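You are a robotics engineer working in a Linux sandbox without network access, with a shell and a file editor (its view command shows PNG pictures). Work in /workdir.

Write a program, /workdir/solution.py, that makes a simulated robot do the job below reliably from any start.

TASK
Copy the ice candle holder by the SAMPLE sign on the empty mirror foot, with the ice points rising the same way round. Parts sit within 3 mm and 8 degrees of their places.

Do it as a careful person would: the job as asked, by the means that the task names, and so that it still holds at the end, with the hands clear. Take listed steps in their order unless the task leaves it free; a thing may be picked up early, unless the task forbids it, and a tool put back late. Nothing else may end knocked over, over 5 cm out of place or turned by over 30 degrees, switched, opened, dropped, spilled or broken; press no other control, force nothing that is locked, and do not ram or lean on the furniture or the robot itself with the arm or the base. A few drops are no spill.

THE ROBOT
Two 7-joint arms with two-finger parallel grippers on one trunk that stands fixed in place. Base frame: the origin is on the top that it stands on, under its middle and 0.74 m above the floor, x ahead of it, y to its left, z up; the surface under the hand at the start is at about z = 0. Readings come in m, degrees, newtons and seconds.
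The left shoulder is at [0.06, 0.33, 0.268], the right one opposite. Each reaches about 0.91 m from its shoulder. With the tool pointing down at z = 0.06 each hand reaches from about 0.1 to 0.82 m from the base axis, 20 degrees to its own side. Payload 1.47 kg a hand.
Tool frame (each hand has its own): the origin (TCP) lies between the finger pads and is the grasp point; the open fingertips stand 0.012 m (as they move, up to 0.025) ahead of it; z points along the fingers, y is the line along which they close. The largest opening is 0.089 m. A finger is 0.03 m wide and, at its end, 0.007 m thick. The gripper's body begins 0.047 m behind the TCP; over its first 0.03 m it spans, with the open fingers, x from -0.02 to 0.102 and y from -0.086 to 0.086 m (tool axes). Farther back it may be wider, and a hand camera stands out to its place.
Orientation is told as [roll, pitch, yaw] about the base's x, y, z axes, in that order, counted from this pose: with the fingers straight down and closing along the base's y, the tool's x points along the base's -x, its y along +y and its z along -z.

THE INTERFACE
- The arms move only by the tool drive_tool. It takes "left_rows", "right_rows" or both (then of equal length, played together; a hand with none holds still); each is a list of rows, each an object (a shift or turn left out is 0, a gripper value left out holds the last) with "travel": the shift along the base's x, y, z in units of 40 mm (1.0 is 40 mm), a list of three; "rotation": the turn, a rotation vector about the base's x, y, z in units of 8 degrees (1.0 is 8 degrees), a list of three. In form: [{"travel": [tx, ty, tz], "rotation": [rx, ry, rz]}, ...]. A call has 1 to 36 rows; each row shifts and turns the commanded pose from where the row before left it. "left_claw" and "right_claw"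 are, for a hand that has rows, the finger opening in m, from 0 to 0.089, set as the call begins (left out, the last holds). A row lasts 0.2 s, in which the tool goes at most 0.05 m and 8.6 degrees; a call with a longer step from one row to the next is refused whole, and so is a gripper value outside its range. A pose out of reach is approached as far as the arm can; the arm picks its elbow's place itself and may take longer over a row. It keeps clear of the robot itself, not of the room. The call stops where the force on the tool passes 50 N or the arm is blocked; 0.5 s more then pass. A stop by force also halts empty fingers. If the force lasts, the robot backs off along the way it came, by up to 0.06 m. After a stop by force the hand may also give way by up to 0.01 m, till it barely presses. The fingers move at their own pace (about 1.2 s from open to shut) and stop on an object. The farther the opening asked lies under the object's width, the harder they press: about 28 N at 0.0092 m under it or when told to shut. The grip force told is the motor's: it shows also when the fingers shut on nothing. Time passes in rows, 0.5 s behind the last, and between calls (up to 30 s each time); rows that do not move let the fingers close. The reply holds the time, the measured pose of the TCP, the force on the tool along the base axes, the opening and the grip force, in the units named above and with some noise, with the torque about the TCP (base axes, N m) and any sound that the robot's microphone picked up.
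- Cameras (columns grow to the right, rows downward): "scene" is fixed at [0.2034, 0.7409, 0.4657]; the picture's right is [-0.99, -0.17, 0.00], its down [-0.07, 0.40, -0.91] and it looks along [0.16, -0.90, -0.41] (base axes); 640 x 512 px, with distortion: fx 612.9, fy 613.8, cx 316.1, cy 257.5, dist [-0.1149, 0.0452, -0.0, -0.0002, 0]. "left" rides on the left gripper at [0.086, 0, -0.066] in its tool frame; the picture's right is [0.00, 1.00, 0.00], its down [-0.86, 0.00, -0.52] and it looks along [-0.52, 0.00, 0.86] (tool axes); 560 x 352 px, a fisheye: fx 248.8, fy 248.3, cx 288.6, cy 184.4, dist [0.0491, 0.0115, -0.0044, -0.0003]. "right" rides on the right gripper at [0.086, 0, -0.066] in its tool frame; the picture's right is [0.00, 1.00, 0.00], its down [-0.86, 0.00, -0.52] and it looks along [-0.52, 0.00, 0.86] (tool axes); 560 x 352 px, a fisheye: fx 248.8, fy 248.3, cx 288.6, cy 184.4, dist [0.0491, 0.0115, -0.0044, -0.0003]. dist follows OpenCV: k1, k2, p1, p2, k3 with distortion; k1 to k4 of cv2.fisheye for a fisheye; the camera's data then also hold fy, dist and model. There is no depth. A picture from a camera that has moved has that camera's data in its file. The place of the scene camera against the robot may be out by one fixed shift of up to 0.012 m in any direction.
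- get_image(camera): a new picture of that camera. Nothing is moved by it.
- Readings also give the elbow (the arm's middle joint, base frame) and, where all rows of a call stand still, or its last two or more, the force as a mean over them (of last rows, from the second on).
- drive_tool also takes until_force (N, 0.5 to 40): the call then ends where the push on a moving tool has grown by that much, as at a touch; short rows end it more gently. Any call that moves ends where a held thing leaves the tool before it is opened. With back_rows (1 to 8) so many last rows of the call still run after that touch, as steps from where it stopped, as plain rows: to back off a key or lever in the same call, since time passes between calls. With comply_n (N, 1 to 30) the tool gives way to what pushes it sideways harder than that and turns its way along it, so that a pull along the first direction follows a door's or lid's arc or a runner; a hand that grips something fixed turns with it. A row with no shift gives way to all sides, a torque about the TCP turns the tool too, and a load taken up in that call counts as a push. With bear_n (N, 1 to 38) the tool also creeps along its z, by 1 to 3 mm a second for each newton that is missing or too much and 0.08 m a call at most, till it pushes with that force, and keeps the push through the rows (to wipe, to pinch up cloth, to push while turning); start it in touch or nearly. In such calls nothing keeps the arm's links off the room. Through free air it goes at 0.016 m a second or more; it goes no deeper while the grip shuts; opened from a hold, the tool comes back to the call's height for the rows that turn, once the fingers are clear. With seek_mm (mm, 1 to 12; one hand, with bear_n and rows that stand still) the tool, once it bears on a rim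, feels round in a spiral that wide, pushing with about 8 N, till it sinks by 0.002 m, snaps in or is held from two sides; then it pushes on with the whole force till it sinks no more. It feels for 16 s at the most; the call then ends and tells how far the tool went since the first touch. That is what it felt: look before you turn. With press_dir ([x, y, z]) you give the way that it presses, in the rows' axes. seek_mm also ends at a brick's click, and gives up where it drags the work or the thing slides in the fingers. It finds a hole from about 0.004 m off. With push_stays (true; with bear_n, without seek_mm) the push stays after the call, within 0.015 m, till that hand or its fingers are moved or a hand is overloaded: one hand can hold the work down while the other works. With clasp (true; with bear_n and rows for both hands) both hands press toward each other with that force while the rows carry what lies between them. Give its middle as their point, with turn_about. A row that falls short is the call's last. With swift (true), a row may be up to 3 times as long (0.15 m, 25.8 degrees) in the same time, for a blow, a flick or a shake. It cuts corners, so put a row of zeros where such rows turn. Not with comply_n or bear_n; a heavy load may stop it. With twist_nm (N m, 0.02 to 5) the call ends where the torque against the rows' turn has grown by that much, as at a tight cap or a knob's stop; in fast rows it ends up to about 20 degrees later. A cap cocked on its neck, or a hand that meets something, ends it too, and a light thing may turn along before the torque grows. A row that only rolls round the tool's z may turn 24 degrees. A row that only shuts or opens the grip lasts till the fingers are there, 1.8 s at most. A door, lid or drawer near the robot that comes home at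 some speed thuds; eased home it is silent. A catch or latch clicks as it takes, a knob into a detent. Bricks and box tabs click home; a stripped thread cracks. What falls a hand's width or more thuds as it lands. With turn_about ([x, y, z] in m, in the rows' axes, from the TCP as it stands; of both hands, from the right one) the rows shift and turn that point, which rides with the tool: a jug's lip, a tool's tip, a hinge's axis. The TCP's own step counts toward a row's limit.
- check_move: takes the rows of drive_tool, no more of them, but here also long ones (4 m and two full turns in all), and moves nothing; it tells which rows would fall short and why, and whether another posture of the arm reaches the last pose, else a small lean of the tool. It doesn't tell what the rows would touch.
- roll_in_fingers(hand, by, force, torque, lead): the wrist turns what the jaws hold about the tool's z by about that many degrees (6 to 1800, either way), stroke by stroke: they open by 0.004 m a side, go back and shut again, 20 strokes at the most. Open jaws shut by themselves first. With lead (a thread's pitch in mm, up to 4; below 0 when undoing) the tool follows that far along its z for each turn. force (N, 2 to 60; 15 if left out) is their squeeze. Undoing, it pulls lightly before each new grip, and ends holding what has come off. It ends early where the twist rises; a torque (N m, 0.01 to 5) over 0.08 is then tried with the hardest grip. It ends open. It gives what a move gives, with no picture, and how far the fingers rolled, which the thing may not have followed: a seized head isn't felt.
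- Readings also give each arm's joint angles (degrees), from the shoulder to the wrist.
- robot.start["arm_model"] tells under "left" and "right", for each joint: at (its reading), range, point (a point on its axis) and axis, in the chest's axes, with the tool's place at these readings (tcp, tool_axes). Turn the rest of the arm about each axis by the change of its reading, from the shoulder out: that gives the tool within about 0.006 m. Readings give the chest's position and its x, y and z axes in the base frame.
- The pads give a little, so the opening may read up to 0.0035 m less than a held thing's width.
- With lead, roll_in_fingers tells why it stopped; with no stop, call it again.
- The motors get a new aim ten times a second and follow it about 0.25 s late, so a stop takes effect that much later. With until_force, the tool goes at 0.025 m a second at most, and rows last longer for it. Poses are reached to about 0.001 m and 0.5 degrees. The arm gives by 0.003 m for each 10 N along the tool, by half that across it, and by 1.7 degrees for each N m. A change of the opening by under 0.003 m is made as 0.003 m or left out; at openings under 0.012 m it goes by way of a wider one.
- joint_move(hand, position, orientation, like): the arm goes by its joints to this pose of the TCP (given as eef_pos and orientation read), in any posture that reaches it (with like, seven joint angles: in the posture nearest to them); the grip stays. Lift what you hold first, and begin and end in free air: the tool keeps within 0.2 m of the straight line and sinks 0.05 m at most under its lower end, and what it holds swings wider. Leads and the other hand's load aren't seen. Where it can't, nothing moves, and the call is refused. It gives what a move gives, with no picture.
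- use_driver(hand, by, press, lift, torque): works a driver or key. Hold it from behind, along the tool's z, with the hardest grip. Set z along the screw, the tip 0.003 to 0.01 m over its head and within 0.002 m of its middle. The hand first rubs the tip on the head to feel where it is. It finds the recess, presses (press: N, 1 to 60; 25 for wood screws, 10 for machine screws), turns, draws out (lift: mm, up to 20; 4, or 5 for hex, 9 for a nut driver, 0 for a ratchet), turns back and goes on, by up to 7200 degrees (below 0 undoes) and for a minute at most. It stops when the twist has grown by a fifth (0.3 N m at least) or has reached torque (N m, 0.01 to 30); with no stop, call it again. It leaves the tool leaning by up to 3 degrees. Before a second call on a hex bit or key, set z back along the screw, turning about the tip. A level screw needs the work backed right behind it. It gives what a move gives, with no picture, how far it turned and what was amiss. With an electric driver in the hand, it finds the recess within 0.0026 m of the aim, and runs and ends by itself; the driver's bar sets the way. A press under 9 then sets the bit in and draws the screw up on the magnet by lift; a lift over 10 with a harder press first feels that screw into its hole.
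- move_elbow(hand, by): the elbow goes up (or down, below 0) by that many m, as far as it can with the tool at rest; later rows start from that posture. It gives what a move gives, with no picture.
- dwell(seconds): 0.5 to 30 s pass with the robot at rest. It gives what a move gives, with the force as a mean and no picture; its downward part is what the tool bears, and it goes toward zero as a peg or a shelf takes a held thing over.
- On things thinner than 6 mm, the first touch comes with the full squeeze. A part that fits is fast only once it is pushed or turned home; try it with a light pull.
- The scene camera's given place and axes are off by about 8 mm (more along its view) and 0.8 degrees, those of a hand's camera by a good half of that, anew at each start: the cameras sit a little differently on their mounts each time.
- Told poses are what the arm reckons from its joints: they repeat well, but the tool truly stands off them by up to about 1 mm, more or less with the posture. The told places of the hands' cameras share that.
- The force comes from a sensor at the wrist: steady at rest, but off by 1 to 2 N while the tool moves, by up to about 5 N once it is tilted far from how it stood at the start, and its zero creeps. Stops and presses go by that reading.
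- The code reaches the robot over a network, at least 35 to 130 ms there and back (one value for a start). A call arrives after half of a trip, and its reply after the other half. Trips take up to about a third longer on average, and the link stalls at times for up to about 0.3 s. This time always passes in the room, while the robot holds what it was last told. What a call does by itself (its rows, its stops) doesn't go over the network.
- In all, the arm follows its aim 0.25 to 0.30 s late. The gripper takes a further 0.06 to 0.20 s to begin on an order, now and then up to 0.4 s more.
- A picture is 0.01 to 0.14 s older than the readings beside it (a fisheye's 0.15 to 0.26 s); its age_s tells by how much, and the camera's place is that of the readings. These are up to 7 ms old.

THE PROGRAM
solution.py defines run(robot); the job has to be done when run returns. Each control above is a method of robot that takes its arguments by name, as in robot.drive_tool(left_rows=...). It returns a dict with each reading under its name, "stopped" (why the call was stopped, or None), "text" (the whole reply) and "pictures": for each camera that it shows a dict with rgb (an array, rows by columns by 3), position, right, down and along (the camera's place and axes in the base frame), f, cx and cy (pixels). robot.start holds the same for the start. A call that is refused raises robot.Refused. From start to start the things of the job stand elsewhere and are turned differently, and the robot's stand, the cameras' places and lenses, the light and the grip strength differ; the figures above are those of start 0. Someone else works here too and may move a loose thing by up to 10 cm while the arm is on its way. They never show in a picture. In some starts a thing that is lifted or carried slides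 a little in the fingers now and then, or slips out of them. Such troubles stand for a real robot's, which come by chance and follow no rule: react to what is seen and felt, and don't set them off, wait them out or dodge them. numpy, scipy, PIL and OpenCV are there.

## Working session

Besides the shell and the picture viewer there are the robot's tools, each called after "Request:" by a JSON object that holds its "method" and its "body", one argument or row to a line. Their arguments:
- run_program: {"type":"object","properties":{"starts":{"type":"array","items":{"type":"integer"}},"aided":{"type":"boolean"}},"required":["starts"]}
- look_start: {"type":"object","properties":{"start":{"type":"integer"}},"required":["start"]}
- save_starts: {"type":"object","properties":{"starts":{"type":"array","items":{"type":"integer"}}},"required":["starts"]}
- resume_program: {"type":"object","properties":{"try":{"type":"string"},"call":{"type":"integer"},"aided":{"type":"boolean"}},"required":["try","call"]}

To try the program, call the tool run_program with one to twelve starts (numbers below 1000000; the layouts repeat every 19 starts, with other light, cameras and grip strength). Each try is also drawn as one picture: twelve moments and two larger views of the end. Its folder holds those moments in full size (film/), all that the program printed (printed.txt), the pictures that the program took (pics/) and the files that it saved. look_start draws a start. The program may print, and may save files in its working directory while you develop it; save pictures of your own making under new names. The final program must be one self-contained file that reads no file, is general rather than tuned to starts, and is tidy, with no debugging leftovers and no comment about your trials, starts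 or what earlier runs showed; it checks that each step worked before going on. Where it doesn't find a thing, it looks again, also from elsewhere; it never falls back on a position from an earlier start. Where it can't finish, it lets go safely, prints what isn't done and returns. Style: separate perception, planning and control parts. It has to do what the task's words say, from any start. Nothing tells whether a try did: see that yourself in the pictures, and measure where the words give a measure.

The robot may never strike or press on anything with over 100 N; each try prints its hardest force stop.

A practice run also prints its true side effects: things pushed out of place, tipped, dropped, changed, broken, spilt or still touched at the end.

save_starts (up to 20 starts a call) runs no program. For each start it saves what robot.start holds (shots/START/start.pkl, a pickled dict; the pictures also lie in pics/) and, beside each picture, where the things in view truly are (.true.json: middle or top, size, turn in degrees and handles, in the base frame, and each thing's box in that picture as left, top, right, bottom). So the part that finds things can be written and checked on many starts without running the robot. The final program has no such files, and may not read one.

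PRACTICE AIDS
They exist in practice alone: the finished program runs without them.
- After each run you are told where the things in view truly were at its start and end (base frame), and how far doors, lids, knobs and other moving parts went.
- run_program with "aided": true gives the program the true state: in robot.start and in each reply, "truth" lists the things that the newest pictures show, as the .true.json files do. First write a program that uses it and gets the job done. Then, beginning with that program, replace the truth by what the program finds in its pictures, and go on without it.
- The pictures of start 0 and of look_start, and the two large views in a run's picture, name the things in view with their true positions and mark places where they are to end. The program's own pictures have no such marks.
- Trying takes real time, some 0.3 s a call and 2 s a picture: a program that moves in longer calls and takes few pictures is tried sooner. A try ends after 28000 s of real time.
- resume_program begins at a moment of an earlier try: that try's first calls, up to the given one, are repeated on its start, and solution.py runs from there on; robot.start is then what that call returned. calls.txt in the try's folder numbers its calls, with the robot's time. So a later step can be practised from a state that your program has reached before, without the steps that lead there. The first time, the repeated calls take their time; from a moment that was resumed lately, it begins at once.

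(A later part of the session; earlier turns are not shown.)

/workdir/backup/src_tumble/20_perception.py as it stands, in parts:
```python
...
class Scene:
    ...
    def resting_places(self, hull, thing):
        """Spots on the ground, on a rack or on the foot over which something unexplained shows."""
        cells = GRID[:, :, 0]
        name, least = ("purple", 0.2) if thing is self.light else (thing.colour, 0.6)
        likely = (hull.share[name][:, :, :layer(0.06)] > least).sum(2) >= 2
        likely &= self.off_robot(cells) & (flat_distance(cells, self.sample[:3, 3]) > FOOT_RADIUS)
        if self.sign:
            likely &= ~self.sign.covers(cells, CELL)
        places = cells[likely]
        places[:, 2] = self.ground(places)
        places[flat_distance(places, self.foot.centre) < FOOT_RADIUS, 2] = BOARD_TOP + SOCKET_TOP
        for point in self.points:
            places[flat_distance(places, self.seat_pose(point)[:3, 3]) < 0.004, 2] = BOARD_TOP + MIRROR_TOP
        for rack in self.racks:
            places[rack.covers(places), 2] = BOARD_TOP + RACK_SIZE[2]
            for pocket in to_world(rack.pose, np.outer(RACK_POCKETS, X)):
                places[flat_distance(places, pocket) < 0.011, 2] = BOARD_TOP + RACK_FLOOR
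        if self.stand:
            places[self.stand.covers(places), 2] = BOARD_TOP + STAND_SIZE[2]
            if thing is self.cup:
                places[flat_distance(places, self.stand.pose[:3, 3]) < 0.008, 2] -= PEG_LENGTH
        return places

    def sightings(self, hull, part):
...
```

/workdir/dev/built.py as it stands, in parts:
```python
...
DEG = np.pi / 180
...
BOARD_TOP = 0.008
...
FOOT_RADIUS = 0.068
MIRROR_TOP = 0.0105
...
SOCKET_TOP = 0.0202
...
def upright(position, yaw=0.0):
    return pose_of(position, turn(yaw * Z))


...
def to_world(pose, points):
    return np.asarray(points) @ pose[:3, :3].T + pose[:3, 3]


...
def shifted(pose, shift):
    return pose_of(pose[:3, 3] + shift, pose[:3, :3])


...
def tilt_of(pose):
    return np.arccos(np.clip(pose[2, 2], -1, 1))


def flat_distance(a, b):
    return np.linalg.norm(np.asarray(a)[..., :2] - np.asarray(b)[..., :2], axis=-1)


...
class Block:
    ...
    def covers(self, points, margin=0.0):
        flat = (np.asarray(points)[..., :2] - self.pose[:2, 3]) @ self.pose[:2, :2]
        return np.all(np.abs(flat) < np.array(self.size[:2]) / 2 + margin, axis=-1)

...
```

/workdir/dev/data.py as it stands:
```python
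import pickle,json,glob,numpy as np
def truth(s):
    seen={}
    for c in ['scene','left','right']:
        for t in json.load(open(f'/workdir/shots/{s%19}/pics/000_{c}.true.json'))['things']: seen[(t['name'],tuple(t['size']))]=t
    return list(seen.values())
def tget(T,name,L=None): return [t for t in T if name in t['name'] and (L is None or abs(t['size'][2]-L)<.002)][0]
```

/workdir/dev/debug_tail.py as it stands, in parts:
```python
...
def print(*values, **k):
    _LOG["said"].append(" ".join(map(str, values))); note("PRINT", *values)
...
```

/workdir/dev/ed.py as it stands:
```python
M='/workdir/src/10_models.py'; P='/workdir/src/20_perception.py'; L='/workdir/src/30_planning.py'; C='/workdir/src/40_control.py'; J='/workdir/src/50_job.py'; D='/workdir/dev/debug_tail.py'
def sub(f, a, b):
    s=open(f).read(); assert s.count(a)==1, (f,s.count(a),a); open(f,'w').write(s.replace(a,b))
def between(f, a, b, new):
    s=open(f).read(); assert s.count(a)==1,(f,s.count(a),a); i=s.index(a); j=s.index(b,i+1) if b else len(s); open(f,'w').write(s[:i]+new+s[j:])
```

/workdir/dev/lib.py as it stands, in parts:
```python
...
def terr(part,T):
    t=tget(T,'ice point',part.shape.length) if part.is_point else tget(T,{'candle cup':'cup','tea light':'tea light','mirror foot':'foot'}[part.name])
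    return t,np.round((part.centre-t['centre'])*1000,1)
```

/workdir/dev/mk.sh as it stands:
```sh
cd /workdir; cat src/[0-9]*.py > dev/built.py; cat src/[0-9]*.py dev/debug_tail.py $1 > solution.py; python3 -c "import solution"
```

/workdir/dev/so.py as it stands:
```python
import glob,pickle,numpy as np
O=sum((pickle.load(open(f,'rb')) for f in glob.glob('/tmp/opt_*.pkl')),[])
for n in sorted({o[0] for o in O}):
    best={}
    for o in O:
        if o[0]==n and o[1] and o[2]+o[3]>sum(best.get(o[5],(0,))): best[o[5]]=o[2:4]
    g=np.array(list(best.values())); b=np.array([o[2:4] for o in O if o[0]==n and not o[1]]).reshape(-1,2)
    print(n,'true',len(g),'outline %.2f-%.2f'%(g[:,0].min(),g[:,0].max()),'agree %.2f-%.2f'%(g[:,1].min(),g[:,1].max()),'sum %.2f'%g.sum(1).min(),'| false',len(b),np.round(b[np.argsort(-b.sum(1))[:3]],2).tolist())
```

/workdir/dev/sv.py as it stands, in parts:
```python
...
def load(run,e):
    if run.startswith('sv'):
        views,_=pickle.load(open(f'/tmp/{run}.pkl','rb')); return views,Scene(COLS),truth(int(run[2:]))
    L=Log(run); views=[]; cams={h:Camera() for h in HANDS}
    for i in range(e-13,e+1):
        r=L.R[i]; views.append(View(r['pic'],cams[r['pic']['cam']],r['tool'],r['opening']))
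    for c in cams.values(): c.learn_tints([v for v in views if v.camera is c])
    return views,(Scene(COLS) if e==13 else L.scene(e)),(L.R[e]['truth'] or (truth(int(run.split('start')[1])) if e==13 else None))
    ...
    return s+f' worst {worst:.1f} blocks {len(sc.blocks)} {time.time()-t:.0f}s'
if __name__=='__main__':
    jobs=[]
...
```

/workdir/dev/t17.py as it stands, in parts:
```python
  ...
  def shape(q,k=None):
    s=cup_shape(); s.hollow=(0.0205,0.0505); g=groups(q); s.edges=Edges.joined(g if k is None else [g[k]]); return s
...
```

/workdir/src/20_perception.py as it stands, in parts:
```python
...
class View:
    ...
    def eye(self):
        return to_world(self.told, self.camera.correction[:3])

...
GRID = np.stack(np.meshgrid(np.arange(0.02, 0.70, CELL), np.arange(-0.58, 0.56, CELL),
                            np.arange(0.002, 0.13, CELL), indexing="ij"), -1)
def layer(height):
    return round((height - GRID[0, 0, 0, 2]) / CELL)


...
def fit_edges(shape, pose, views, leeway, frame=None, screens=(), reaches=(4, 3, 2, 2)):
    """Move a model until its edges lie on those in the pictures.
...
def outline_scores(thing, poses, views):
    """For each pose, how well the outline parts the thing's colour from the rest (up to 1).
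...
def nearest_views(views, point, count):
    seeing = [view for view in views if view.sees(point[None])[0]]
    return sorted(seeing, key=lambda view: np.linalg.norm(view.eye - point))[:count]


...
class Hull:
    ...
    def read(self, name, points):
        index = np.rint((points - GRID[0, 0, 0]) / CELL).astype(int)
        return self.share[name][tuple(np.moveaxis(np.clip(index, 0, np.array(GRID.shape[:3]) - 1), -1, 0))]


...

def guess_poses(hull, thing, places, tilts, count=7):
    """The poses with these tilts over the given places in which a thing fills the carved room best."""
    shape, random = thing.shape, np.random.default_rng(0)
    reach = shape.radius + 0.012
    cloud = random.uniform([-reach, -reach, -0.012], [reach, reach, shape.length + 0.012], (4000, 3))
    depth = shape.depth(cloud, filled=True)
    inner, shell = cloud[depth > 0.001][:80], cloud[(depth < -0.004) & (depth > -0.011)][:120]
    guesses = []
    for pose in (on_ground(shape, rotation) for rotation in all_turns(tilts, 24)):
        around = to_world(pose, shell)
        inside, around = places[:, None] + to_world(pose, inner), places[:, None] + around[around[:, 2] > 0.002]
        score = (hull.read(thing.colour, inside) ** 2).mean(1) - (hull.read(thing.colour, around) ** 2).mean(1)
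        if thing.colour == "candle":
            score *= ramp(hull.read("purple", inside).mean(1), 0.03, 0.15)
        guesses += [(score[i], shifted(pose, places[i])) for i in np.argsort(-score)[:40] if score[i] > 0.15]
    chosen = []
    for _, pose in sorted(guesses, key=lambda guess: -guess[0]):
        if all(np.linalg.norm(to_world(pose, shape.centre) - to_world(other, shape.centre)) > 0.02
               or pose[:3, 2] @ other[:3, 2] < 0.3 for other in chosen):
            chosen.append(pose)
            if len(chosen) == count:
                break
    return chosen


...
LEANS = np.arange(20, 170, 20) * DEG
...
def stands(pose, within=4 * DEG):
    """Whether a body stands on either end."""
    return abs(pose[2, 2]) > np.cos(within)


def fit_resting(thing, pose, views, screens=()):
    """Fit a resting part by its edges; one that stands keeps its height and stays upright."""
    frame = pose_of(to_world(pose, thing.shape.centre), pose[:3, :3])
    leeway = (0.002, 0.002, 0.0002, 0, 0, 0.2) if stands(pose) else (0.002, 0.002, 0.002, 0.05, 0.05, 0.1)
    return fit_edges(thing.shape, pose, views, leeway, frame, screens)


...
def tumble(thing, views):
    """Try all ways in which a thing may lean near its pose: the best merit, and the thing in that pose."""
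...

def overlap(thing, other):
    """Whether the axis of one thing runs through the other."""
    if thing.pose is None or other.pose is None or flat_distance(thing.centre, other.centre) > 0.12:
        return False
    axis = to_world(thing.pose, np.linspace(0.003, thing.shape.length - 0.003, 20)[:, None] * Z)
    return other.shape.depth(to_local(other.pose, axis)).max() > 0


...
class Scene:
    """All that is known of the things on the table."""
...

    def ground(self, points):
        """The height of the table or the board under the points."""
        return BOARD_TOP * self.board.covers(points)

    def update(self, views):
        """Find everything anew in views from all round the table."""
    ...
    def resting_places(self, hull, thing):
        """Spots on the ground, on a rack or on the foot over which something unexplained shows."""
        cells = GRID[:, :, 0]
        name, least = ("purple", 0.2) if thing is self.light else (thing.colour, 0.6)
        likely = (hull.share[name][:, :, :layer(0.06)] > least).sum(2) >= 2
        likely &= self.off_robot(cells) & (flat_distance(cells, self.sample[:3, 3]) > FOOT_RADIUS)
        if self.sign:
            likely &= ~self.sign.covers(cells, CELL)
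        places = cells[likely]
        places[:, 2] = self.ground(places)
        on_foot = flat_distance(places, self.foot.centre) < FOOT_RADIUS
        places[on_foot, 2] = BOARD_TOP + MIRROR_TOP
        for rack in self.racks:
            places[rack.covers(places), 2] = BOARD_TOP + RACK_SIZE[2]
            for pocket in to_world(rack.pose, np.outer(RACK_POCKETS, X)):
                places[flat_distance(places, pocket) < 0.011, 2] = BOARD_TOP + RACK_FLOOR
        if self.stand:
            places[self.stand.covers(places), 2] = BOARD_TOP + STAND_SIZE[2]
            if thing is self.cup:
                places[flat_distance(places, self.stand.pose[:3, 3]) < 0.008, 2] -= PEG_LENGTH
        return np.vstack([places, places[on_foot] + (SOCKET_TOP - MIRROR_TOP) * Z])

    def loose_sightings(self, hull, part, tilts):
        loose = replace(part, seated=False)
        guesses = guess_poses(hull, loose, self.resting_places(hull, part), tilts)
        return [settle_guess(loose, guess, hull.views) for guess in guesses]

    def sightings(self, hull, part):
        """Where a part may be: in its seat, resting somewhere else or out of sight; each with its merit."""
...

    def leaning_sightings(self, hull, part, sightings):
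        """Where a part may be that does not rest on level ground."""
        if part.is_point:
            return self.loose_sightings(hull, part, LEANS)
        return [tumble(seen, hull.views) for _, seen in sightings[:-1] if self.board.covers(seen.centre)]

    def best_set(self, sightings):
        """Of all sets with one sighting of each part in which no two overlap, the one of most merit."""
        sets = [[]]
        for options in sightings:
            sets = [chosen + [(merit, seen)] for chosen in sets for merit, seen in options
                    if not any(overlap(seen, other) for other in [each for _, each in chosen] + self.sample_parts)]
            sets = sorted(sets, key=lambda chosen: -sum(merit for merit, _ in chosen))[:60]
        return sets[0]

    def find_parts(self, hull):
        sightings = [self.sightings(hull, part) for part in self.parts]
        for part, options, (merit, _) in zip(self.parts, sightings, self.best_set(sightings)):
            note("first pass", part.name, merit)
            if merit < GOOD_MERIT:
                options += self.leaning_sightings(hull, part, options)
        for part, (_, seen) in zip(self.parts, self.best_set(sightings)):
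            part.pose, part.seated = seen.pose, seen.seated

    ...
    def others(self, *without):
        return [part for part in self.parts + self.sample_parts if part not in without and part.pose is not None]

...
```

```bash
cd /workdir/dev && cat lib.py; cat t46.py t45.py
```

```text
import glob,sys,types
src=''.join(open(f).read() for f in sorted(glob.glob('/workdir/src/[0-9]*.py')))
if open('/workdir/dev/built.py').read()!=src: open('/workdir/dev/built.py','w').write(src)
from built import *
import pickle,time
from data import *
from mont import mont
def tool_of(r,h): return pose_of(r[h+'_eef_pos'],Rotation.from_euler('xyz',r[h+'_orientation'],degrees=True).as_matrix()@TOOL_DOWN)
COLS=[np.array(c) for c in ((0.06,0.33),(0.06,-0.33),(0,0))]
def draw(view,things,crop=None,scale=4,half=50):
    im=np.clip(view.rgb[...,::-1],0,255).astype(np.uint8)
    if crop is not None:
        c=view.project(np.array(crop)); o=np.round(c-half); size=(int(2*half*scale),)*2
    else: o=np.zeros(2); size=(im.shape[1]*scale,im.shape[0]*scale)
    M=np.array([[scale,0,-o[0]*scale],[0,scale,-o[1]*scale]],float)
    im=cv2.warpAffine(im,M,size,flags=cv2.INTER_CUBIC)
    for k,(shape,pose) in enumerate(things):
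        e=shape.edges
        f=np.einsum("nfk,nk->nf", e.normals, unit(to_local(pose, view.eye) - e.middle))
        sh=((f.min(1)<=0)&(f.max(1)>0))|((f.min(1)>0)&(e.kind!=SMOOTH))
        for t in (-.5,.5):
            for q in (view.project(to_world(pose,e.middle[sh]+t*e.half[sh]))-o)*scale: cv2.circle(im,tuple(np.int32(np.round(q*8))),8,[(0,0,255),(0,255,0),(0,255,255)][k%3],-1,cv2.LINE_AA,3)
    return im
def terr(part,T):
    t=tget(T,'ice point',part.shape.length) if part.is_point else tget(T,{'candle cup':'cup','tea light':'tea light','mirror foot':'foot'}[part.name])
    return t,np.round((part.centre-t['centre'])*1000,1)
from lg import *
ims=[]
for run,k in (('022_start63',7),('023_start64',6),('024_start71',4),('025_start74',2)):
    L=Log(run); sc=L.scene(14); p=sc.parts[k]; t,_=terr(replace(p,pose=np.eye(4)),L.R[13]['truth']); c=np.array(t['centre']); print(run,c,t['tilt'])
    for v in nearest_views([L[i] for i in range(14)],c,5):
        u=v.project(c); im=cv2.getRectSubPix(v.rgb,(110,110),tuple(map(float,u))); ims.append(cv2.resize(np.uint8(im),None,fx=3,fy=3,interpolation=cv2.INTER_CUBIC))
cv2.imwrite('/workdir/v/a.png',np.vstack([np.hstack(ims[i:i+5]) for i in range(0,20,5)])[...,::-1])
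from sv import *
views,sc,T=load('009_start10',158)
print([(p.name,p.seated) for p in sc.parts])
for t in T:
    if 'light' in t['name'] or 'cup' in t['name']: print(t['name'],t['centre'],t['tilt'])
def nt(*a):
    if a[0]=='option' and a[1].name=='tea light': print(terr(a[1],T)[1],tilt_of(a[1].pose)/DEG,a[2:])
    if a[0]=='seated?': print(a[1].name,a[2])
built.note=nt
sc.update(views)
print([(p.name,p.seated) for p in sc.parts])
hull=Hull(views); sc.light.seated=False
for p in (sc.light,sc.cup):
  for m,s in sc.sightings(hull,p):
    if s.pose is not None: print(p.name,round(m,2),terr(s,T)[1],tilt_of(s.pose)/DEG)
```

```bash
cd /workdir/dev && export OMP_NUM_THREADS=1; python3 t46.py; cat > t47.py <<'EOF'
from sv import *
def go(run,e,k):
    views,sc,T=load(run,e); p=sc.parts[k]; out=[]
    def nt(*a):
        if a[0]=='option' and a[1].name==p.name: out.append(f'   {terr(a[1],T)[1]} {tilt_of(a[1].pose)/DEG:.0f} {a[2]:.2f} {a[3]:.2f}')
        if a[0]=='first pass' and a[1]==p.name: out.append(f'   first {a[2]:.2f}')
    built.note=nt; sc.update(views)
    t,_=terr(replace(p,pose=np.eye(4)),T)
    if t['tilt']<3:
        pose=upright(np.array(t['centre'])-p.shape.centre,t['yaw']*DEG); vs=nearest_views(views,np.array(t['centre']),7)
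        out.append(f"   TRUE outline {outline_scores(p,pose[None],vs)} agree {fit_resting(p,pose,vs).agreement:.2f} screened {fit_resting(p,pose,vs,sc.others(p)).agreement:.2f} to foot {flat_distance(t['centre'],sc.foot.centre):.3f}")
    return f'{run} {e} {p.name}\n'+'\n'.join(out)
if __name__=='__main__':
    jobs=[(a.split(':')[0],int(a.split(':')[1]),int(a.split(':')[2])) for a in sys.argv[1:]]
    with Pool(2) as p:
        for r in p.starmap(go,jobs): print(r)
EOF
python3 t47.py 023_start64:13:6 023_start64:27:6 025_start74:13:2 025_start74:41:2 022_start63:13:7 024_start71:13:4
```

```text
022_start63 [ 0.24 -0.04  0.02] 130
023_start64 [0.31 0.01 0.05] 0
024_start71 [ 0.3  -0.17  0.05] 48
025_start74 [0.36 0.05 0.05] 0
023_start64 13 candle cup
   [ -12.7 -235.9   -6.6] 0 0.26 0.11
   [93.  29.6  9.7] 180 0.27 0.20
   [ 166.5 -282.2  -22.2] 64 0.30 0.12
   [ 148.9 -282.7  -25.4] 76 0.16 0.15
   [95.6 33.4 -0.1] 0 0.20 0.09
   [ 172.5 -265.1  -30.1] 76 0.16 0.14
   [ 185.  -281.3  -31.1] 59 0.18 0.12
   first 0.65
   TRUE outline [0.26] agree 0.59 screened 0.59 to foot 0.054
023_start64 27 candle cup
   [ -13.4 -234.4   -6.5] 0 0.24 0.11
   [93.5 30.4  9.7] 180 0.26 0.21
   [114.9 104.9 -19.6] 92 0.11 0.22
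   [93.9 30.   9.7] 0 0.30 0.10
   [ 165.2 -283.6  -20. ] 67 0.30 0.10
   [ 151.6 -297.4  -19.2] 58 0.19 0.11
   [ 153.1 -268.6  -23.5] 74 0.14 0.14
   first 0.65
   TRUE outline [0.24] agree 0.62 screened 0.62 to foot 0.054
025_start74 13 66 mm clear ice point
   [ 0.3 -0.7  9.1] 0 0.47 0.29
   [ -68.2 -268.4   -7. ] 0 0.48 0.36
   [-32.7 210.3 -35.7] 82 0.19 0.15
   [ -65.6 -289.3  -18.4] 85 0.25 0.16
   [-47.8  -0.    9.2] 0 0.22 0.21
   [-31.4 137.3 -35.5] 72 0.18 0.15
   [ 157.  -224.4  -28.8] 102 0.26 0.25
   first 0.76
   [ 145.8 -203.9   -9.2] 163 0.60 0.28
   [ -68.2 -268.3   -9.6] 179 0.47 0.46
   [ 144.3 -206.4  -25.6] 131 0.45 0.38
   [ 137.2 -202.   -19. ] 47 0.38 0.26
   [ -71.  -263.8    3.4] 12 0.42 0.26
   [ 0.3 -0.9  6.5] 175 0.33 0.34
   [3.8 2.4 2.2] 14 0.59 0.22
   TRUE outline [0.59] agree 0.43 screened 0.44 to foot 0.024
025_start74 41 66 mm clear ice point
   [ -68.2 -268.4   -6.9] 0 0.45 0.33
   [ 0.1 -0.3  9.2] 0 0.30 0.27
   [-32.9 132.  -34. ] 74 0.16 0.14
   [-36.4 208.2 -38.7] 84 0.25 0.19
   [ 14.4 150.8 -35.2] 90 0.15 0.17
   [-47.8   0.9   9.1] 0 0.11 0.16
   [ 24.7 153.8 -34. ] 87 0.26 0.23
   first 0.65
   [ -68.1 -268.5   -3.6] 176 0.45 0.42
   [  33.8 -343.6  -29.5] 149 0.36 0.26
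   [ 145.8 -204.4   -9.8] 165 0.50 0.28
   [  27.  -343.8  -31.5] 39 0.46 0.16
   [  44.6 -347.4  -41.2] 133 0.33 0.20
   [ 141.7 -199.5  -20.6] 130 0.33 0.22
   [ 133.1 -191.2  -13.2] 60 0.34 0.21
   TRUE outline [0.6] agree 0.41 screened 0.44 to foot 0.024
022_start63 13 tea light
   [-2.9  9.7  0.8] 143 0.69 0.49
   [7.9 2.  0.4] 144 0.68 0.43
   [-1.6 -5.7  2.9] 103 0.48 0.24
   [-0.1  6.2 18.7] 99 0.34 0.30
   [-2.8 19.5  6.2] 98 0.42 0.23
   [-3.2 -4.3  9. ] 95 0.50 0.30
   [ 2.3  2.3 -4. ] 158 0.61 0.43
   first 1.18
024_start71 13 90 mm clear ice point
   [ 98.9 186.5  13.5] 0 0.33 0.21
   [ 26.2 397.6 -31.1] 77 0.18 0.15
   [ 28.3 321.7 -29.9] 71 0.16 0.13
   [ 18.6 184.1  13.5] 0 0.21 0.24
   [ -4.5   8.5 -18.7] 82 0.39 0.22
   [ -2.4   0.6 -17.7] 101 0.45 0.27
   [ 32.4 403.9 -33.8] 99 0.22 0.13
   first 0.65
   [ 0.8 -7.6 -5.5] 132 0.76 0.56
   [100.7 187.7   9.8] 169 0.32 0.27
   [102.1 188.8   8.3] 11 0.43 0.29
   [0.5 0.2 1.5] 48 0.62 0.55
   [-174.   469.2  -14.2] 44 0.38 0.28
   [-178.4 -128.7  -16.7] 149 0.38 0.25
   [  1.2 -16.5 -13.6] 132 0.41 0.41
```

View /workdir/v/a.png

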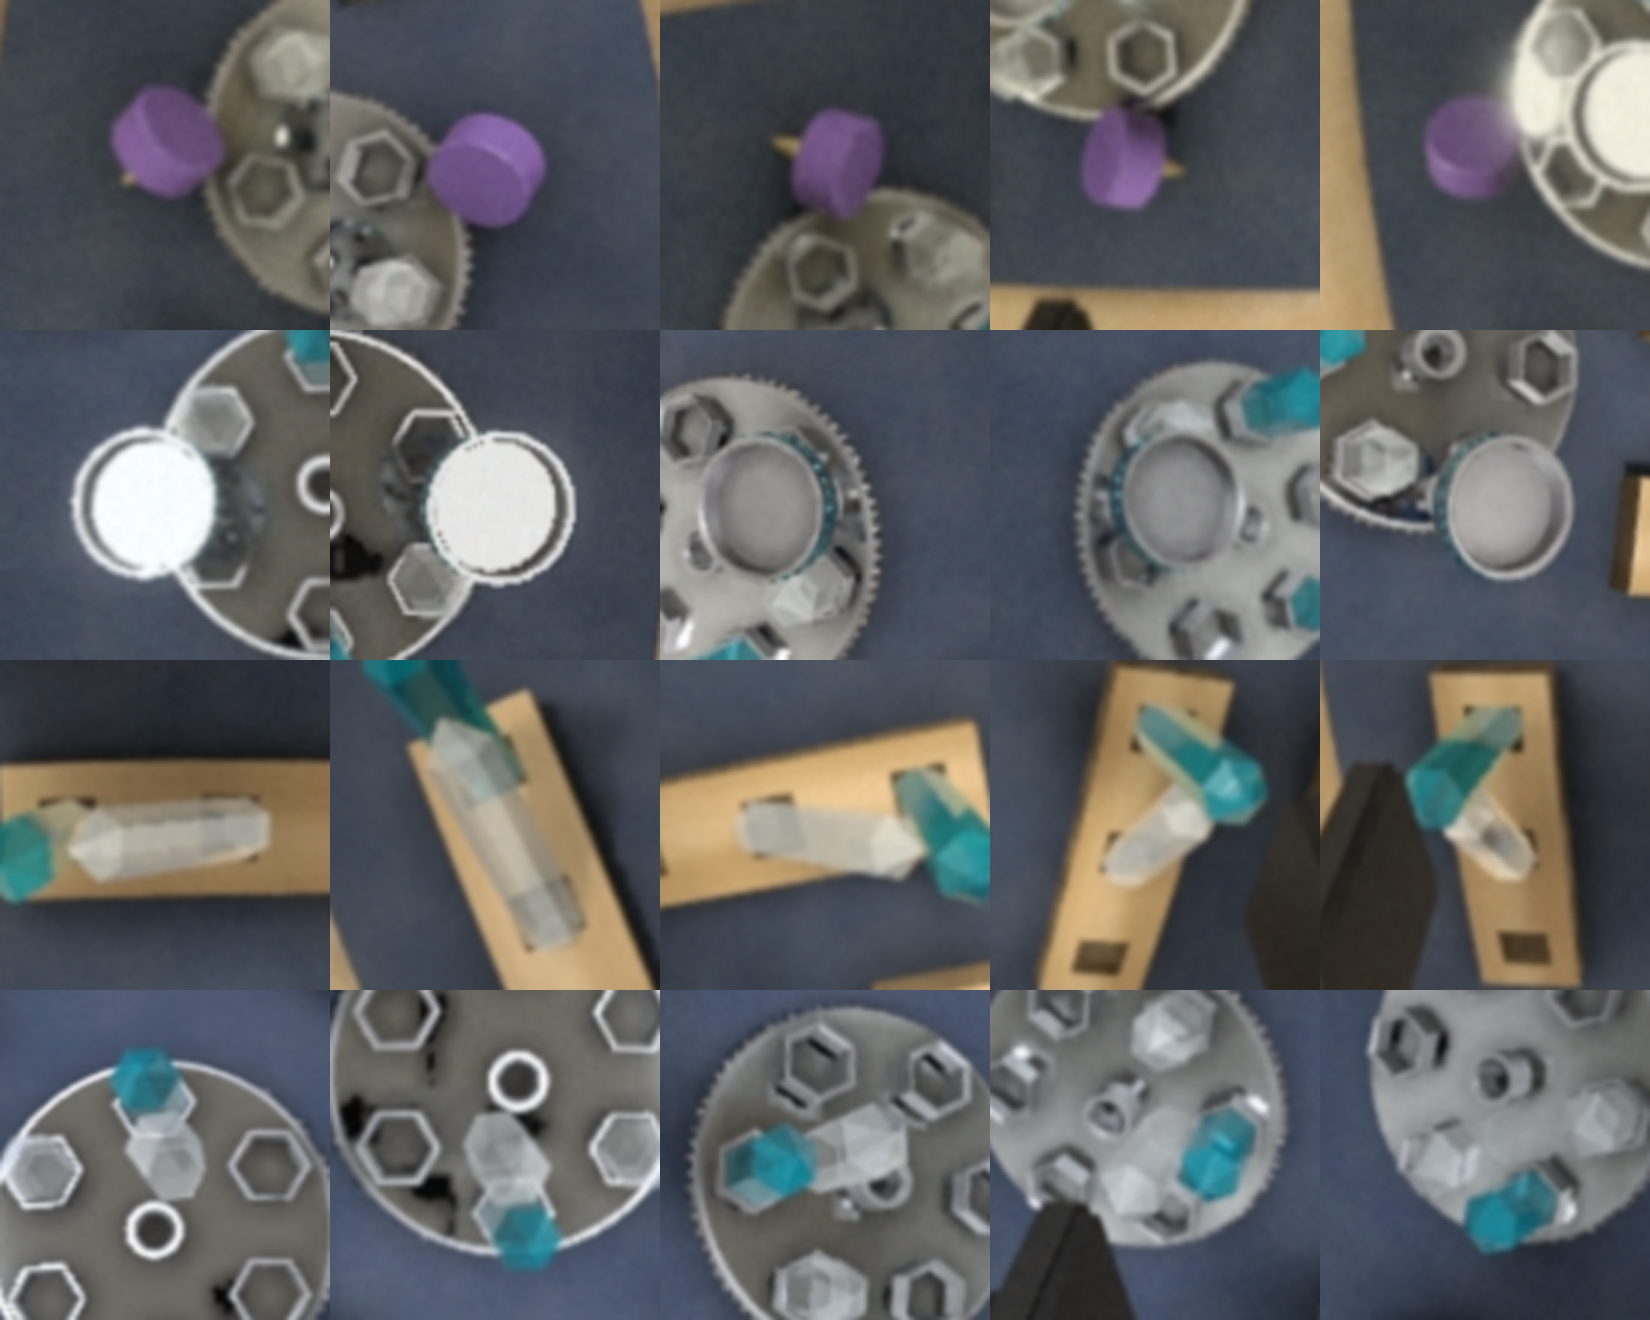

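```bash
cd /workdir/dev && export OMP_NUM_THREADS=1; cat > /tmp/e2.py <<'EOF'
from ed import *
sub(P, '''        if all(np.linalg.norm(to_world(pose, shape.centre) - to_world(other, shape.centre)) > 0.02
''', '''        if all(np.linalg.norm((to_world(pose, shape.centre) - to_world(other, shape.centre)) * [1, 1, 2.5]) > 0.02
''')
sub(P, "tilts, count=7):", "tilts, count=10):")
EOF
PYTHONPATH=. python3 /tmp/e2.py; cat > t48.py <<'EOF'
from sv import *
views,sc,T=load('023_start64',13); p=sc.cup
Scene.find_parts=lambda s,h: setattr(s,'hull',h)
sc.update(views); h=sc.hull
t,_=terr(replace(p,pose=np.eye(4)),T); c=np.array(t['centre'])
for n in ('clear','solid'):
  for dx in (0,0.012,0.03,-0.03):
    print(n,dx,np.round(h.read(n,np.array([[c[0]+dx,c[1],z] for z in np.arange(0.018,0.11,0.004)])),1))
print(flat_distance(sc.resting_places(h,p),c).min())
EOF
python3 t48.py;  python3 t47.py 025_start74:13:2 025_start74:41:2
```

```text
clear 0 [0.3 0.5 0.4 0.4 0.5 0.5 0.6 0.6 0.4 0.5 0.6 0.7 0.7 0.7 0.7 0.7 0.7 0.6 0.6 0.6 0.5 0.4 0.4]
clear 0.012 [0.  0.1 0.1 0.2 0.3 0.3 0.4 0.5 0.5 0.6 0.6 0.6 0.6 0.6 0.6 0.6 0.7 0.7 0.8 0.8 0.6 0.6 0.6]
clear 0.03 [0.  0.1 0.  0.  0.  0.  0.  0.  0.  0.  0.  0.1 0.1 0.1 0.1 0.2 0.3 0.3 0.4 0.3 0.3 0.3 0.3]
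clear -0.03 [0.2 0.2 0.2 0.2 0.3 0.4 0.4 0.4 0.4 0.4 0.4 0.4 0.3 0.3 0.1 0.  0.  0.  0.  0.  0.  0.  0. ]
solid 0 [1.  0.9 0.9 0.8 0.8 0.8 0.9 1.  0.8 0.9 1.  1.  1.  1.  1.  1.  1.  1.  1.  1.  0.9 0.9 0.9]
solid 0.012 [0.9 0.8 0.8 0.8 0.9 1.  0.9 1.  1.  1.  1.  1.  1.  1.  1.  1.  1.  1.  1.  1.  1.  1.  0.9]
solid 0.03 [0.8 0.9 0.9 1.  1.  1.  1.  1.  1.  1.  1.  1.  1.  0.9 0.9 0.9 0.9 1.  1.  1.  1.  1.  1. ]
solid -0.03 [0.2 0.2 0.2 0.2 0.3 0.4 0.4 0.4 0.4 0.5 0.6 0.6 0.5 0.5 0.3 0.2 0.2 0.2 0.1 0.1 0.1 0.2 0.2]
0.0060827625302983185
025_start74 13 66 mm clear ice point
   [ 0.3 -0.7  9.1] 0 0.47 0.29
   [ -68.2 -268.4   -7. ] 0 0.48 0.36
   [ 0.2 -0.3 -0.4] 0 0.62 0.42
   [-32.7 210.3 -35.7] 82 0.19 0.15
   [ -68.2 -268.1    4. ] 0 0.47 0.37
   [ -65.6 -289.3  -18.4] 85 0.25 0.16
   [-47.8  -0.    9.2] 0 0.22 0.21
   [-44.3  -2.6  -0.5] 0 0.28 0.21
   [-31.4 137.3 -35.5] 72 0.18 0.15
   [ 157.  -224.4  -28.8] 102 0.26 0.25
   first 1.04
   TRUE outline [0.59] agree 0.43 screened 0.44 to foot 0.024
025_start74 41 66 mm clear ice point
   [ -68.2 -268.4   -6.9] 0 0.45 0.33
   [ 0.1 -0.3  9.2] 0 0.30 0.27
   [-32.9 132.  -34. ] 74 0.16 0.14
   [ 0.2 -0.3 -0.2] 0 0.60 0.41
   [-36.4 208.2 -38.7] 84 0.25 0.19
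   [ 14.4 150.8 -35.2] 90 0.15 0.17
   [-47.8   0.9   9.1] 0 0.11 0.16
   [ 24.7 153.8 -34. ] 87 0.26 0.23
   [-48.   -0.   -0.6] 0 0.17 0.20
   [ 140.8 -203.2  -11. ] 0 0.20 0.17
   first 1.01
   TRUE outline [0.6] agree 0.41 screened 0.44 to foot 0.024
```

```bash
cd /workdir/dev && export OMP_NUM_THREADS=1; cat > /tmp/e3.py <<'EOF'
from ed import *
sub(P, '''def overlap(thing, other):''', '''def search_foot(thing, foot, views):
    """Look by edges for a thing that stands on the mirror: the best merit, and the thing in that pose."""
    views, cells = nearest_views(views, foot.centre, 7), GRID[::2, ::2, layer(BOARD_TOP + MIRROR_TOP)]
    leeway = (0.004, 0.004, 0.002, 0.05, 0.05, 0)
    fits = [fit_edges(thing.shape, upright(cell), views, leeway, reaches=(5, 3))
            for cell in cells[flat_distance(cells, foot.centre) < FOOT_RADIUS]]
    fit = fit_edges(thing.shape, max(fits, key=lambda fit: fit.agreement).pose, views, leeway)
    return fit.agreement + outline_scores(thing, fit.pose[None], views)[0], replace(thing, pose=fit.pose)


def overlap(thing, other):''')
between(P, "    def leaning_sightings(", "    def best_set(", '''    def odd_sightings(self, hull, part, sightings):
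        """Where else a part may be: leaning on something, or on the mirror, which has the colour of the cup."""
        if part.is_point:
            return self.loose_sightings(hull, part, LEANS)
        found = [tumble(seen, hull.views) for _, seen in sightings[:-1] if self.board.covers(seen.centre)]
        return found + [search_foot(replace(part, seated=False), self.foot, hull.views)] * (part is self.cup)

''')
sub(P, "self.leaning_sightings(", "self.odd_sightings(")
sub(P, '''        return found + [search_foot(replace(part, seated=False), self.foot, hull.views)] * (part is self.cup)
''', '''        if part is self.cup:
            found.append(search_foot(replace(part, seated=False), self.foot, hull.views))
        return found
''')
EOF
PYTHONPATH=. python3 /tmp/e3.py; sh mk.sh; cd /workdir/dev;  rm -f /tmp/opt_*; time python3 sv.py 022_start63 023_start64 024_start71 025_start74 020_start42; python3 so.py
```

```text
('022_start63', 13) 
   BAD tea light [-2.9  9.7  0.8] tilt 143 true 130 worst 9.7 blocks 4 17s
('022_start63', 27)  worst 1.4 blocks 4 10s
('022_start63', 41)  worst 1.9 blocks 4 9s
('023_start64', 13)  worst 1.2 blocks 4 62s
('023_start64', 27)  worst 0.7 blocks 4 56s
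('023_start64', 41)  worst 0.8 blocks 4 55s
('024_start71', 13) 
   BAD 90 mm clear ice point [ 0.8 -7.6 -5.5] tilt 132 true 48 worst 7.6 blocks 4 23s
('024_start71', 27)  worst 1.5 blocks 4 13s
('024_start71', 41)  worst 1.3 blocks 4 13s
('025_start74', 13)  worst 1.1 blocks 4 17s
('025_start74', 27)  worst 1.2 blocks 4 14s
('025_start74', 41)  worst 1.0 blocks 4 14s
('020_start42', 13)  worst 0.9 blocks 4 56s
('020_start42', 38)  worst 0.9 blocks 4 12s
('020_start42', 54)  worst 1.0 blocks 4 11s
102 mm te true 15 outline 0.74-0.92 agree 0.47-0.57 sum 1.25 | false 130 [[0.61, 0.49], [0.6, 0.44], [0.51, 0.47]]
42 mm cle true 4 outline 0.71-0.83 agree 0.31-0.39 sum 1.02 | false 45 [[0.78, 0.38], [0.75, 0.4], [0.54, 0.25]]
54 mm tea true 5 outline 0.86-0.92 agree 0.41-0.50 sum 1.27 | false 45 [[0.67, 0.48], [0.71, 0.41], [0.69, 0.33]]
66 mm cle true 7 outline 0.60-0.85 agree 0.28-0.42 sum 1.01 | false 63 [[0.6, 0.29], [0.61, 0.25], [0.47, 0.37]]
78 mm tea true 7 outline 0.80-0.97 agree 0.46-0.59 sum 1.26 | false 63 [[0.66, 0.45], [0.67, 0.43], [0.68, 0.29]]
90 mm cle true 15 outline 0.68-0.87 agree 0.40-0.55 sum 1.08 | false 160 [[0.76, 0.56], [0.72, 0.55], [0.72, 0.54]]
candle cu true 6 outline 0.35-0.68 agree 0.31-0.60 sum 0.66 | false 103 [[0.39, 0.28], [0.39, 0.17], [0.26, 0.24]]
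tea light true 12 outline 0.49-0.84 agree 0.58-0.80 sum 1.07 | false 116 [[0.74, 0.45], [0.69, 0.49], [0.75, 0.41]]
real	3m24.535s
user	6m20.837s
sys	0m6.812s
```

```bash
cd /workdir/dev && export OMP_NUM_THREADS=1; rm -f /tmp/opt_*; time timeout 570 python3 sv.py 005_start0 009_start13 009_start14 009_start16 009_start17 012_start32 017_start45 018_start51 019_start101 019_start105 019_start108; python3 so.py
```

```text
('009_start13', 13)  worst 1.0 blocks 4 15s
('009_start14', 13)  worst 2.3 blocks 4 15s
('009_start16', 13)  worst 1.0 blocks 4 15s
('009_start17', 13)  worst 0.9 blocks 4 15s
('012_start32', 13)  worst 1.2 blocks 4 15s
('017_start45', 13)  worst 1.5 blocks 4 15s
('017_start45', 33)  worst 1.3 blocks 4 12s
('018_start51', 13)  worst 0.7 blocks 4 15s
('018_start51', 34)  worst 1.1 blocks 4 11s
('018_start51', 50)  worst 0.7 blocks 4 11s
('019_start101', 13)  worst 1.2 blocks 4 15s
('019_start105', 13)  worst 0.6 blocks 4 15s
('019_start108', 13)  worst 0.9 blocks 4 15s
102 mm te true 13 outline 0.71-0.88 agree 0.46-0.63 sum 1.19 | false 117 [[0.56, 0.45], [0.58, 0.37], [0.55, 0.38]]
42 mm cle true 8 outline 0.72-0.95 agree 0.35-0.50 sum 1.12 | false 92 [[0.52, 0.27], [0.48, 0.31], [0.49, 0.28]]
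54 mm tea true 11 outline 0.73-1.00 agree 0.40-0.65 sum 1.22 | false 98 [[0.86, 0.39], [0.63, 0.5], [0.63, 0.47]]
66 mm cle true 10 outline 0.69-0.84 agree 0.28-0.59 sum 0.99 | false 90 [[0.48, 0.37], [0.47, 0.38], [0.57, 0.27]]
78 mm tea true 10 outline 0.84-0.99 agree 0.47-0.59 sum 1.32 | false 90 [[0.74, 0.32], [0.68, 0.36], [0.58, 0.41]]
90 mm cle true 13 outline 0.69-0.84 agree 0.30-0.51 sum 1.06 | false 109 [[0.67, 0.45], [0.67, 0.43], [0.64, 0.42]]
candle cu true 13 outline 0.44-0.64 agree 0.46-0.70 sum 0.93 | false 115 [[0.34, 0.34], [0.28, 0.34], [0.36, 0.25]]
tea light true 13 outline 0.67-0.83 agree 0.58-0.77 sum 1.33 | false 117 [[0.71, 0.38], [0.7, 0.38], [0.63, 0.44]]
real	1m41.125s
user	3m4.132s
sys	0m5.392s
```

```bash
cd /workdir/dev && cat > so2.py <<'EOF'
import glob,pickle,numpy as np
np.set_printoptions(suppress=True,precision=1)
O=sum((pickle.load(open(f,'rb')) for f in glob.glob('/tmp/opt_*.pkl')),[])
rows=[]
for n,j in {(o[0],o[5]) for o in O}:
    g=[o for o in O if o[0]==n and o[5]==j and o[1]]; b=[o for o in O if o[0]==n and o[5]==j and not o[1]]
    if g and b:
        g=max(g,key=lambda o:o[2]+o[3]); b=max(b,key=lambda o:o[2]+o[3])
        rows.append((round(g[2]+g[3]-b[2]-b[3],2),n,j,round(g[2]+g[3],2),(b[6][:3,3]-g[6][:3,3])*1000,round(np.degrees(np.arccos(min(1,b[6][2,2])))),g[4]))
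for r in sorted(rows,key=lambda r:r[0])[:14]: print(*r)
EOF
python3 so2.py
```

```text
0.02 90 mm cle ('018_start51', 13) 1.13 [ 0.1  0.4 10.9] 0 0
0.08 90 mm cle ('012_start32', 13) 1.06 [-4.4 11.1  1.3] 8 0
0.14 66 mm cle ('017_start45', 13) 0.99 [-0.7 -0.8  9.5] 0 0
0.19 54 mm tea ('017_start45', 13) 1.22 [  0.5 -43.7  -0.1] 91 90
0.19 90 mm cle ('018_start51', 50) 1.21 [ 0.   0.1 10.8] 0 0
0.21 90 mm cle ('019_start105', 13) 1.33 [-0.1  0.3 10.8] 0 0
0.22 54 mm tea ('018_start51', 13) 1.33 [ 40.6 -71.6  23. ] 2 0
0.24 102 mm te ('017_start45', 13) 1.19 [106.1 101.    6.4] 0 0
0.25 90 mm cle ('019_start108', 13) 1.31 [-0.   0.3 10.8] 0 0
0.26 90 mm cle ('009_start17', 13) 1.25 [-57.9  92.6  -4.3] 0 0
0.27 54 mm tea ('009_start14', 13) 1.52 [-43.4   6.6  -1.5] 88 90
0.29 66 mm cle ('009_start14', 13) 1.09 [  2.2 -59.7  -0.2] 0 0
0.29 102 mm te ('009_start16', 13) 1.19 [-61.6 170.9  -4.1] 0 0
0.29 tea light ('009_start14', 13) 1.37 [1.9 5.7 5. ] 52 0
```

```bash
cd /workdir/dev && export OMP_NUM_THREADS=1; cat > /tmp/e4.py <<'EOF'
from ed import *
sub(P, '''        if all(np.linalg.norm((to_world(pose, shape.centre) - to_world(other, shape.centre)) * [1, 1, 2.5]) > 0.02
''', '''        if all(np.linalg.norm(to_world(pose, shape.centre) - to_world(other, shape.centre)) > 0.02
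''')
sub(P, "tilts, count=10):", "tilts, count=7):")
sub(P, '''        on_foot = flat_distance(places, self.foot.centre) < FOOT_RADIUS
        places[on_foot, 2] = BOARD_TOP + MIRROR_TOP
''', '''        places[self.over_foot(places), 2] = BOARD_TOP + SOCKET_TOP
''')
sub(P, '''        return np.vstack([places, places[on_foot] + (SOCKET_TOP - MIRROR_TOP) * Z])
''', '''        return places
''')
sub(P, '''    def ground(self, points):''', '''    def over_foot(self, points):
        return flat_distance(points, self.foot.centre) < FOOT_RADIUS

    def ground(self, points):''')
sub(P, '''        loose = replace(part, seated=False)
        guesses = guess_poses(hull, loose, self.resting_places(hull, part), tilts)
''', '''        """Where a part shows with one of these tilts; on the foot it may stand on a rim or on the mirror."""
        loose = replace(part, seated=False)
        guesses = guess_poses(hull, loose, self.resting_places(hull, part), tilts)
        guesses += [shifted(guess, (MIRROR_TOP - SOCKET_TOP) * Z)
                    for guess in guesses if stands(guess) and self.over_foot(guess[:3, 3])]
''')
EOF
PYTHONPATH=. python3 /tmp/e4.py; sh mk.sh; cd /workdir/dev;  rm -f /tmp/opt_*; time python3 sv.py 009_start13 009_start14 009_start16 009_start17 012_start32 017_start45 018_start51 019_start101 019_start105 019_start108 022_start63 023_start64:0 024_start71 025_start74 020_start42:0; python3 so2.py
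```

```text
('009_start13', 13)  worst 1.0 blocks 4 12s
('009_start14', 13)  worst 0.9 blocks 4 12s
('009_start16', 13)  worst 1.0 blocks 4 12s
('009_start17', 13)  worst 0.9 blocks 4 12s
('012_start32', 13)  worst 1.2 blocks 4 12s
('017_start45', 13)  worst 1.5 blocks 4 13s
('017_start45', 33)  worst 1.3 blocks 4 10s
('018_start51', 13)  worst 0.7 blocks 4 14s
('018_start51', 34)  worst 1.0 blocks 4 10s
('018_start51', 50)  worst 0.7 blocks 4 10s
('019_start101', 13)  worst 1.2 blocks 4 14s
('019_start105', 13)  worst 0.6 blocks 4 14s
('019_start108', 13)  worst 0.9 blocks 4 14s
('022_start63', 13) 
   BAD tea light [-2.9  9.7  0.8] tilt 143 true 130 worst 9.7 blocks 4 16s
('022_start63', 27)  worst 1.4 blocks 4 9s
('022_start63', 41)  worst 1.9 blocks 4 8s
('023_start64', 13)  worst 0.9 blocks 4 54s
('024_start71', 13) 
   BAD 90 mm clear ice point [ 0.8 -7.6 -5.5] tilt 132 true 48 worst 7.6 blocks 4 17s
('024_start71', 27) 
   BAD 90 mm clear ice point [ 0.6 -7.9 -6. ] tilt 132 true 48 worst 7.9 blocks 4 10s
('024_start71', 41) 
   BAD 90 mm clear ice point [ 0.5 -7.5 -5.9] tilt 133 true 48 worst 7.5 blocks 4 10s
('025_start74', 13)  worst 1.1 blocks 4 15s
('025_start74', 27)  worst 1.2 blocks 4 13s
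('025_start74', 41)  worst 1.0 blocks 4 12s
('020_start42', 13)  worst 0.9 blocks 4 51s
-0.21 90 mm cle ('024_start71', 41) 1.05 [-1.9 58.1 53.6] 133 48
-0.15 90 mm cle ('024_start71', 13) 1.17 [-1.9 58.7 53.6] 132 48
-0.1 90 mm cle ('024_start71', 27) 1.17 [-1.9 58.5 53.6] 132 48
0.02 42 mm cle ('024_start71', 13) 1.18 [78.2  1.1 23.8] 10 0
0.15 66 mm cle ('017_start45', 13) 0.99 [-0.7 -0.7  9.5] 0 0
0.18 90 mm cle ('012_start32', 13) 1.06 [-48.6  73.2  -4.1] 0 0
0.18 candle cu ('020_start42', 13) 0.64 [ 147.1 -308.9  -28.6] 64 96
0.19 54 mm tea ('017_start45', 13) 1.22 [  0.5 -43.7  -0.1] 91 90
0.2 66 mm cle ('025_start74', 13) 1.04 [ -68.4 -268.1   -6.6] 0 0
0.21 54 mm tea ('024_start71', 13) 1.36 [ 42.9 -70.3  23.9] 2 0
0.21 66 mm cle ('025_start74', 27) 1.03 [ -68.5 -268.    -6.6] 0 0
0.22 54 mm tea ('018_start51', 13) 1.33 [ 40.6 -71.6  23. ] 2 0
0.23 66 mm cle ('025_start74', 41) 1.01 [ -68.4 -268.    -6.7] 0 0
0.24 102 mm te ('017_start45', 13) 1.19 [106.1 101.    6.4] 0 0
real	3m36.878s
user	6m15.304s
sys	0m9.094s
```

```bash
cd /workdir && sh dev/mk.sh dev/x4.py && tail -8 solution.py; df -h /workdir | tail -1
```

```text
# stop once the first loose part that was not upright is seated
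_next = Job.next_part
def _short_next(self):
    if "odd" not in _LOG: _LOG["odd"] = [p for p in self.order if p.pose is None or not is_upright(p)]
    return None if all(p.seated for p in _LOG["odd"]) or self.surveys > 6 else _next(self)
Job.next_part = _short_next
/dev/vda        252G  2.3G   79G   3% /
```

Request:
{"method": "resume_program", "body": {
  "try": "021_start74",
  "call": 135,
  "aided": true
}}

```text
start 74: the program ran to its end; ended at 317 s after 42 calls; force stops 0; side effects: none; picture: runs/026_start74/film.png
truly, at the start (base frame, m): empty mirror foot middle [0.354, 0.025, 0.02], turned -89.0 degrees; stemmed candle cup middle [0.501, -0.155, 0.039], turned -169.0 degrees; purple tea light middle [0.391, -0.295, 0.025], turned -76.0 degrees; clear ice point middle [0.215, 0.196, 0.029], turned 162.0 degrees; teal ice point middle [0.26, 0.325, 0.035], turned -137.0 degrees; clear ice point middle [0.233, -0.128, 0.041], turned 76.0 degrees; teal ice point middle [0.212, 0.132, 0.047], turned 37.0 degrees; clear ice point middle [0.291, -0.22, 0.057], turned -89.0 degrees; teal ice point middle [0.29, -0.1, 0.063], turned -89.0 degrees; goblet stand middle [0.405, -0.109, 0.018], turned -89.0 degrees; finished ice candle holder middle [0.442, 0.191, 0.064], turned -89.0 degrees; right ice rack middle [0.291, -0.16, 0.016], turned -89.0 degrees; sample sign middle [0.327, 0.22, 0.022], turned -89.0 degrees; blue project board middle [0.364, 0.025, 0.004], turned -89.0 degrees; left ice rack middle [0.252, 0.189, 0.016], turned -89.0 degrees
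truly, at the end (base frame, m): empty mirror foot middle [0.354, 0.025, 0.02], turned -89.0 degrees; stemmed candle cup middle [0.501, -0.155, 0.039], turned -169.0 degrees; purple tea light middle [0.391, -0.295, 0.025], turned -76.0 degrees; clear ice point middle [0.312, 0.048, 0.04], turned 150.0 degrees; teal ice point middle [0.353, 0.073, 0.046], turned -149.0 degrees; clear ice point middle [0.36, 0.048, 0.052], turned 96.0 degrees; teal ice point middle [0.212, 0.132, 0.047], turned 37.0 degrees; clear ice point middle [0.291, -0.22, 0.057], turned -89.0 degrees; teal ice point middle [0.29, -0.1, 0.063], turned -89.0 degrees; red tape gun middle [0.162, 0.699, 0.029], turned 10.0 degrees; sample sign middle [0.327, 0.22, 0.022], turned -89.0 degrees; finished ice candle holder middle [0.442, 0.191, 0.064], turned -89.0 degrees
real 71 s, 17 pictures Not done. Not in place: 66 mm clear ice point, 78 mm teal ice point, 90 mm clear ice point, 102 mm teal ice point, candle cup, tea light.
```

```bash
cd /workdir && sed -i 's/if p.pose is None or not is_upright(p)\]/if p.pose is None or not is_upright(p) or not p.seated and self.scene.over_foot(p.centre)]/' dev/x4.py && sh dev/mk.sh dev/x4.py && tail -5 solution.py
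```

```text
_next = Job.next_part
def _short_next(self):
    if "odd" not in _LOG: _LOG["odd"] = [p for p in self.order if p.pose is None or not is_upright(p) or not p.seated and self.scene.over_foot(p.centre)]
    return None if all(p.seated for p in _LOG["odd"]) or self.surveys > 6 else _next(self)
Job.next_part = _short_next
```

Request:
{"method": "resume_program", "body": {
  "try": "021_start74",
  "call": 135,
  "aided": true
}}

```text
start 74: the program ran to its end; ended at 354 s after 67 calls; force stops 0; side effects: none; picture: runs/027_start74/film.png
truly, at the start (base frame, m): empty mirror foot middle [0.354, 0.025, 0.02], turned -89.0 degrees; stemmed candle cup middle [0.501, -0.155, 0.039], turned -169.0 degrees; purple tea light middle [0.391, -0.295, 0.025], turned -76.0 degrees; clear ice point middle [0.215, 0.196, 0.029], turned 162.0 degrees; teal ice point middle [0.26, 0.325, 0.035], turned -137.0 degrees; clear ice point middle [0.233, -0.128, 0.041], turned 76.0 degrees; teal ice point middle [0.212, 0.132, 0.047], turned 37.0 degrees; clear ice point middle [0.291, -0.22, 0.057], turned -89.0 degrees; teal ice point middle [0.29, -0.1, 0.063], turned -89.0 degrees; goblet stand middle [0.405, -0.109, 0.018], turned -89.0 degrees; finished ice candle holder middle [0.442, 0.191, 0.064], turned -89.0 degrees; right ice rack middle [0.291, -0.16, 0.016], turned -89.0 degrees; sample sign middle [0.327, 0.22, 0.022], turned -89.0 degrees; blue project board middle [0.364, 0.025, 0.004], turned -89.0 degrees; left ice rack middle [0.252, 0.189, 0.016], turned -89.0 degrees
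truly, at the end (base frame, m): empty mirror foot middle [0.354, 0.025, 0.02], turned -89.0 degrees; stemmed candle cup middle [0.501, -0.155, 0.039], turned -169.0 degrees; purple tea light middle [0.391, -0.295, 0.025], turned -76.0 degrees; clear ice point middle [0.312, 0.048, 0.04], turned 150.0 degrees; teal ice point middle [0.353, 0.073, 0.046], turned -149.0 degrees; clear ice point middle [0.395, 0.05, 0.052], turned 91.0 degrees; teal ice point middle [0.212, 0.132, 0.047], turned 37.0 degrees; clear ice point middle [0.291, -0.22, 0.057], turned -89.0 degrees; teal ice point middle [0.29, -0.1, 0.063], turned -89.0 degrees; red tape gun middle [0.162, 0.699, 0.029], turned 10.0 degrees; sample sign middle [0.327, 0.22, 0.022], turned -89.0 degrees; finished ice candle holder middle [0.442, 0.191, 0.064], turned -89.0 degrees
real 111 s, 23 pictures Not done. Not in place: 78 mm teal ice point, 90 mm clear ice point, 102 mm teal ice point, candle cup, tea light.
```

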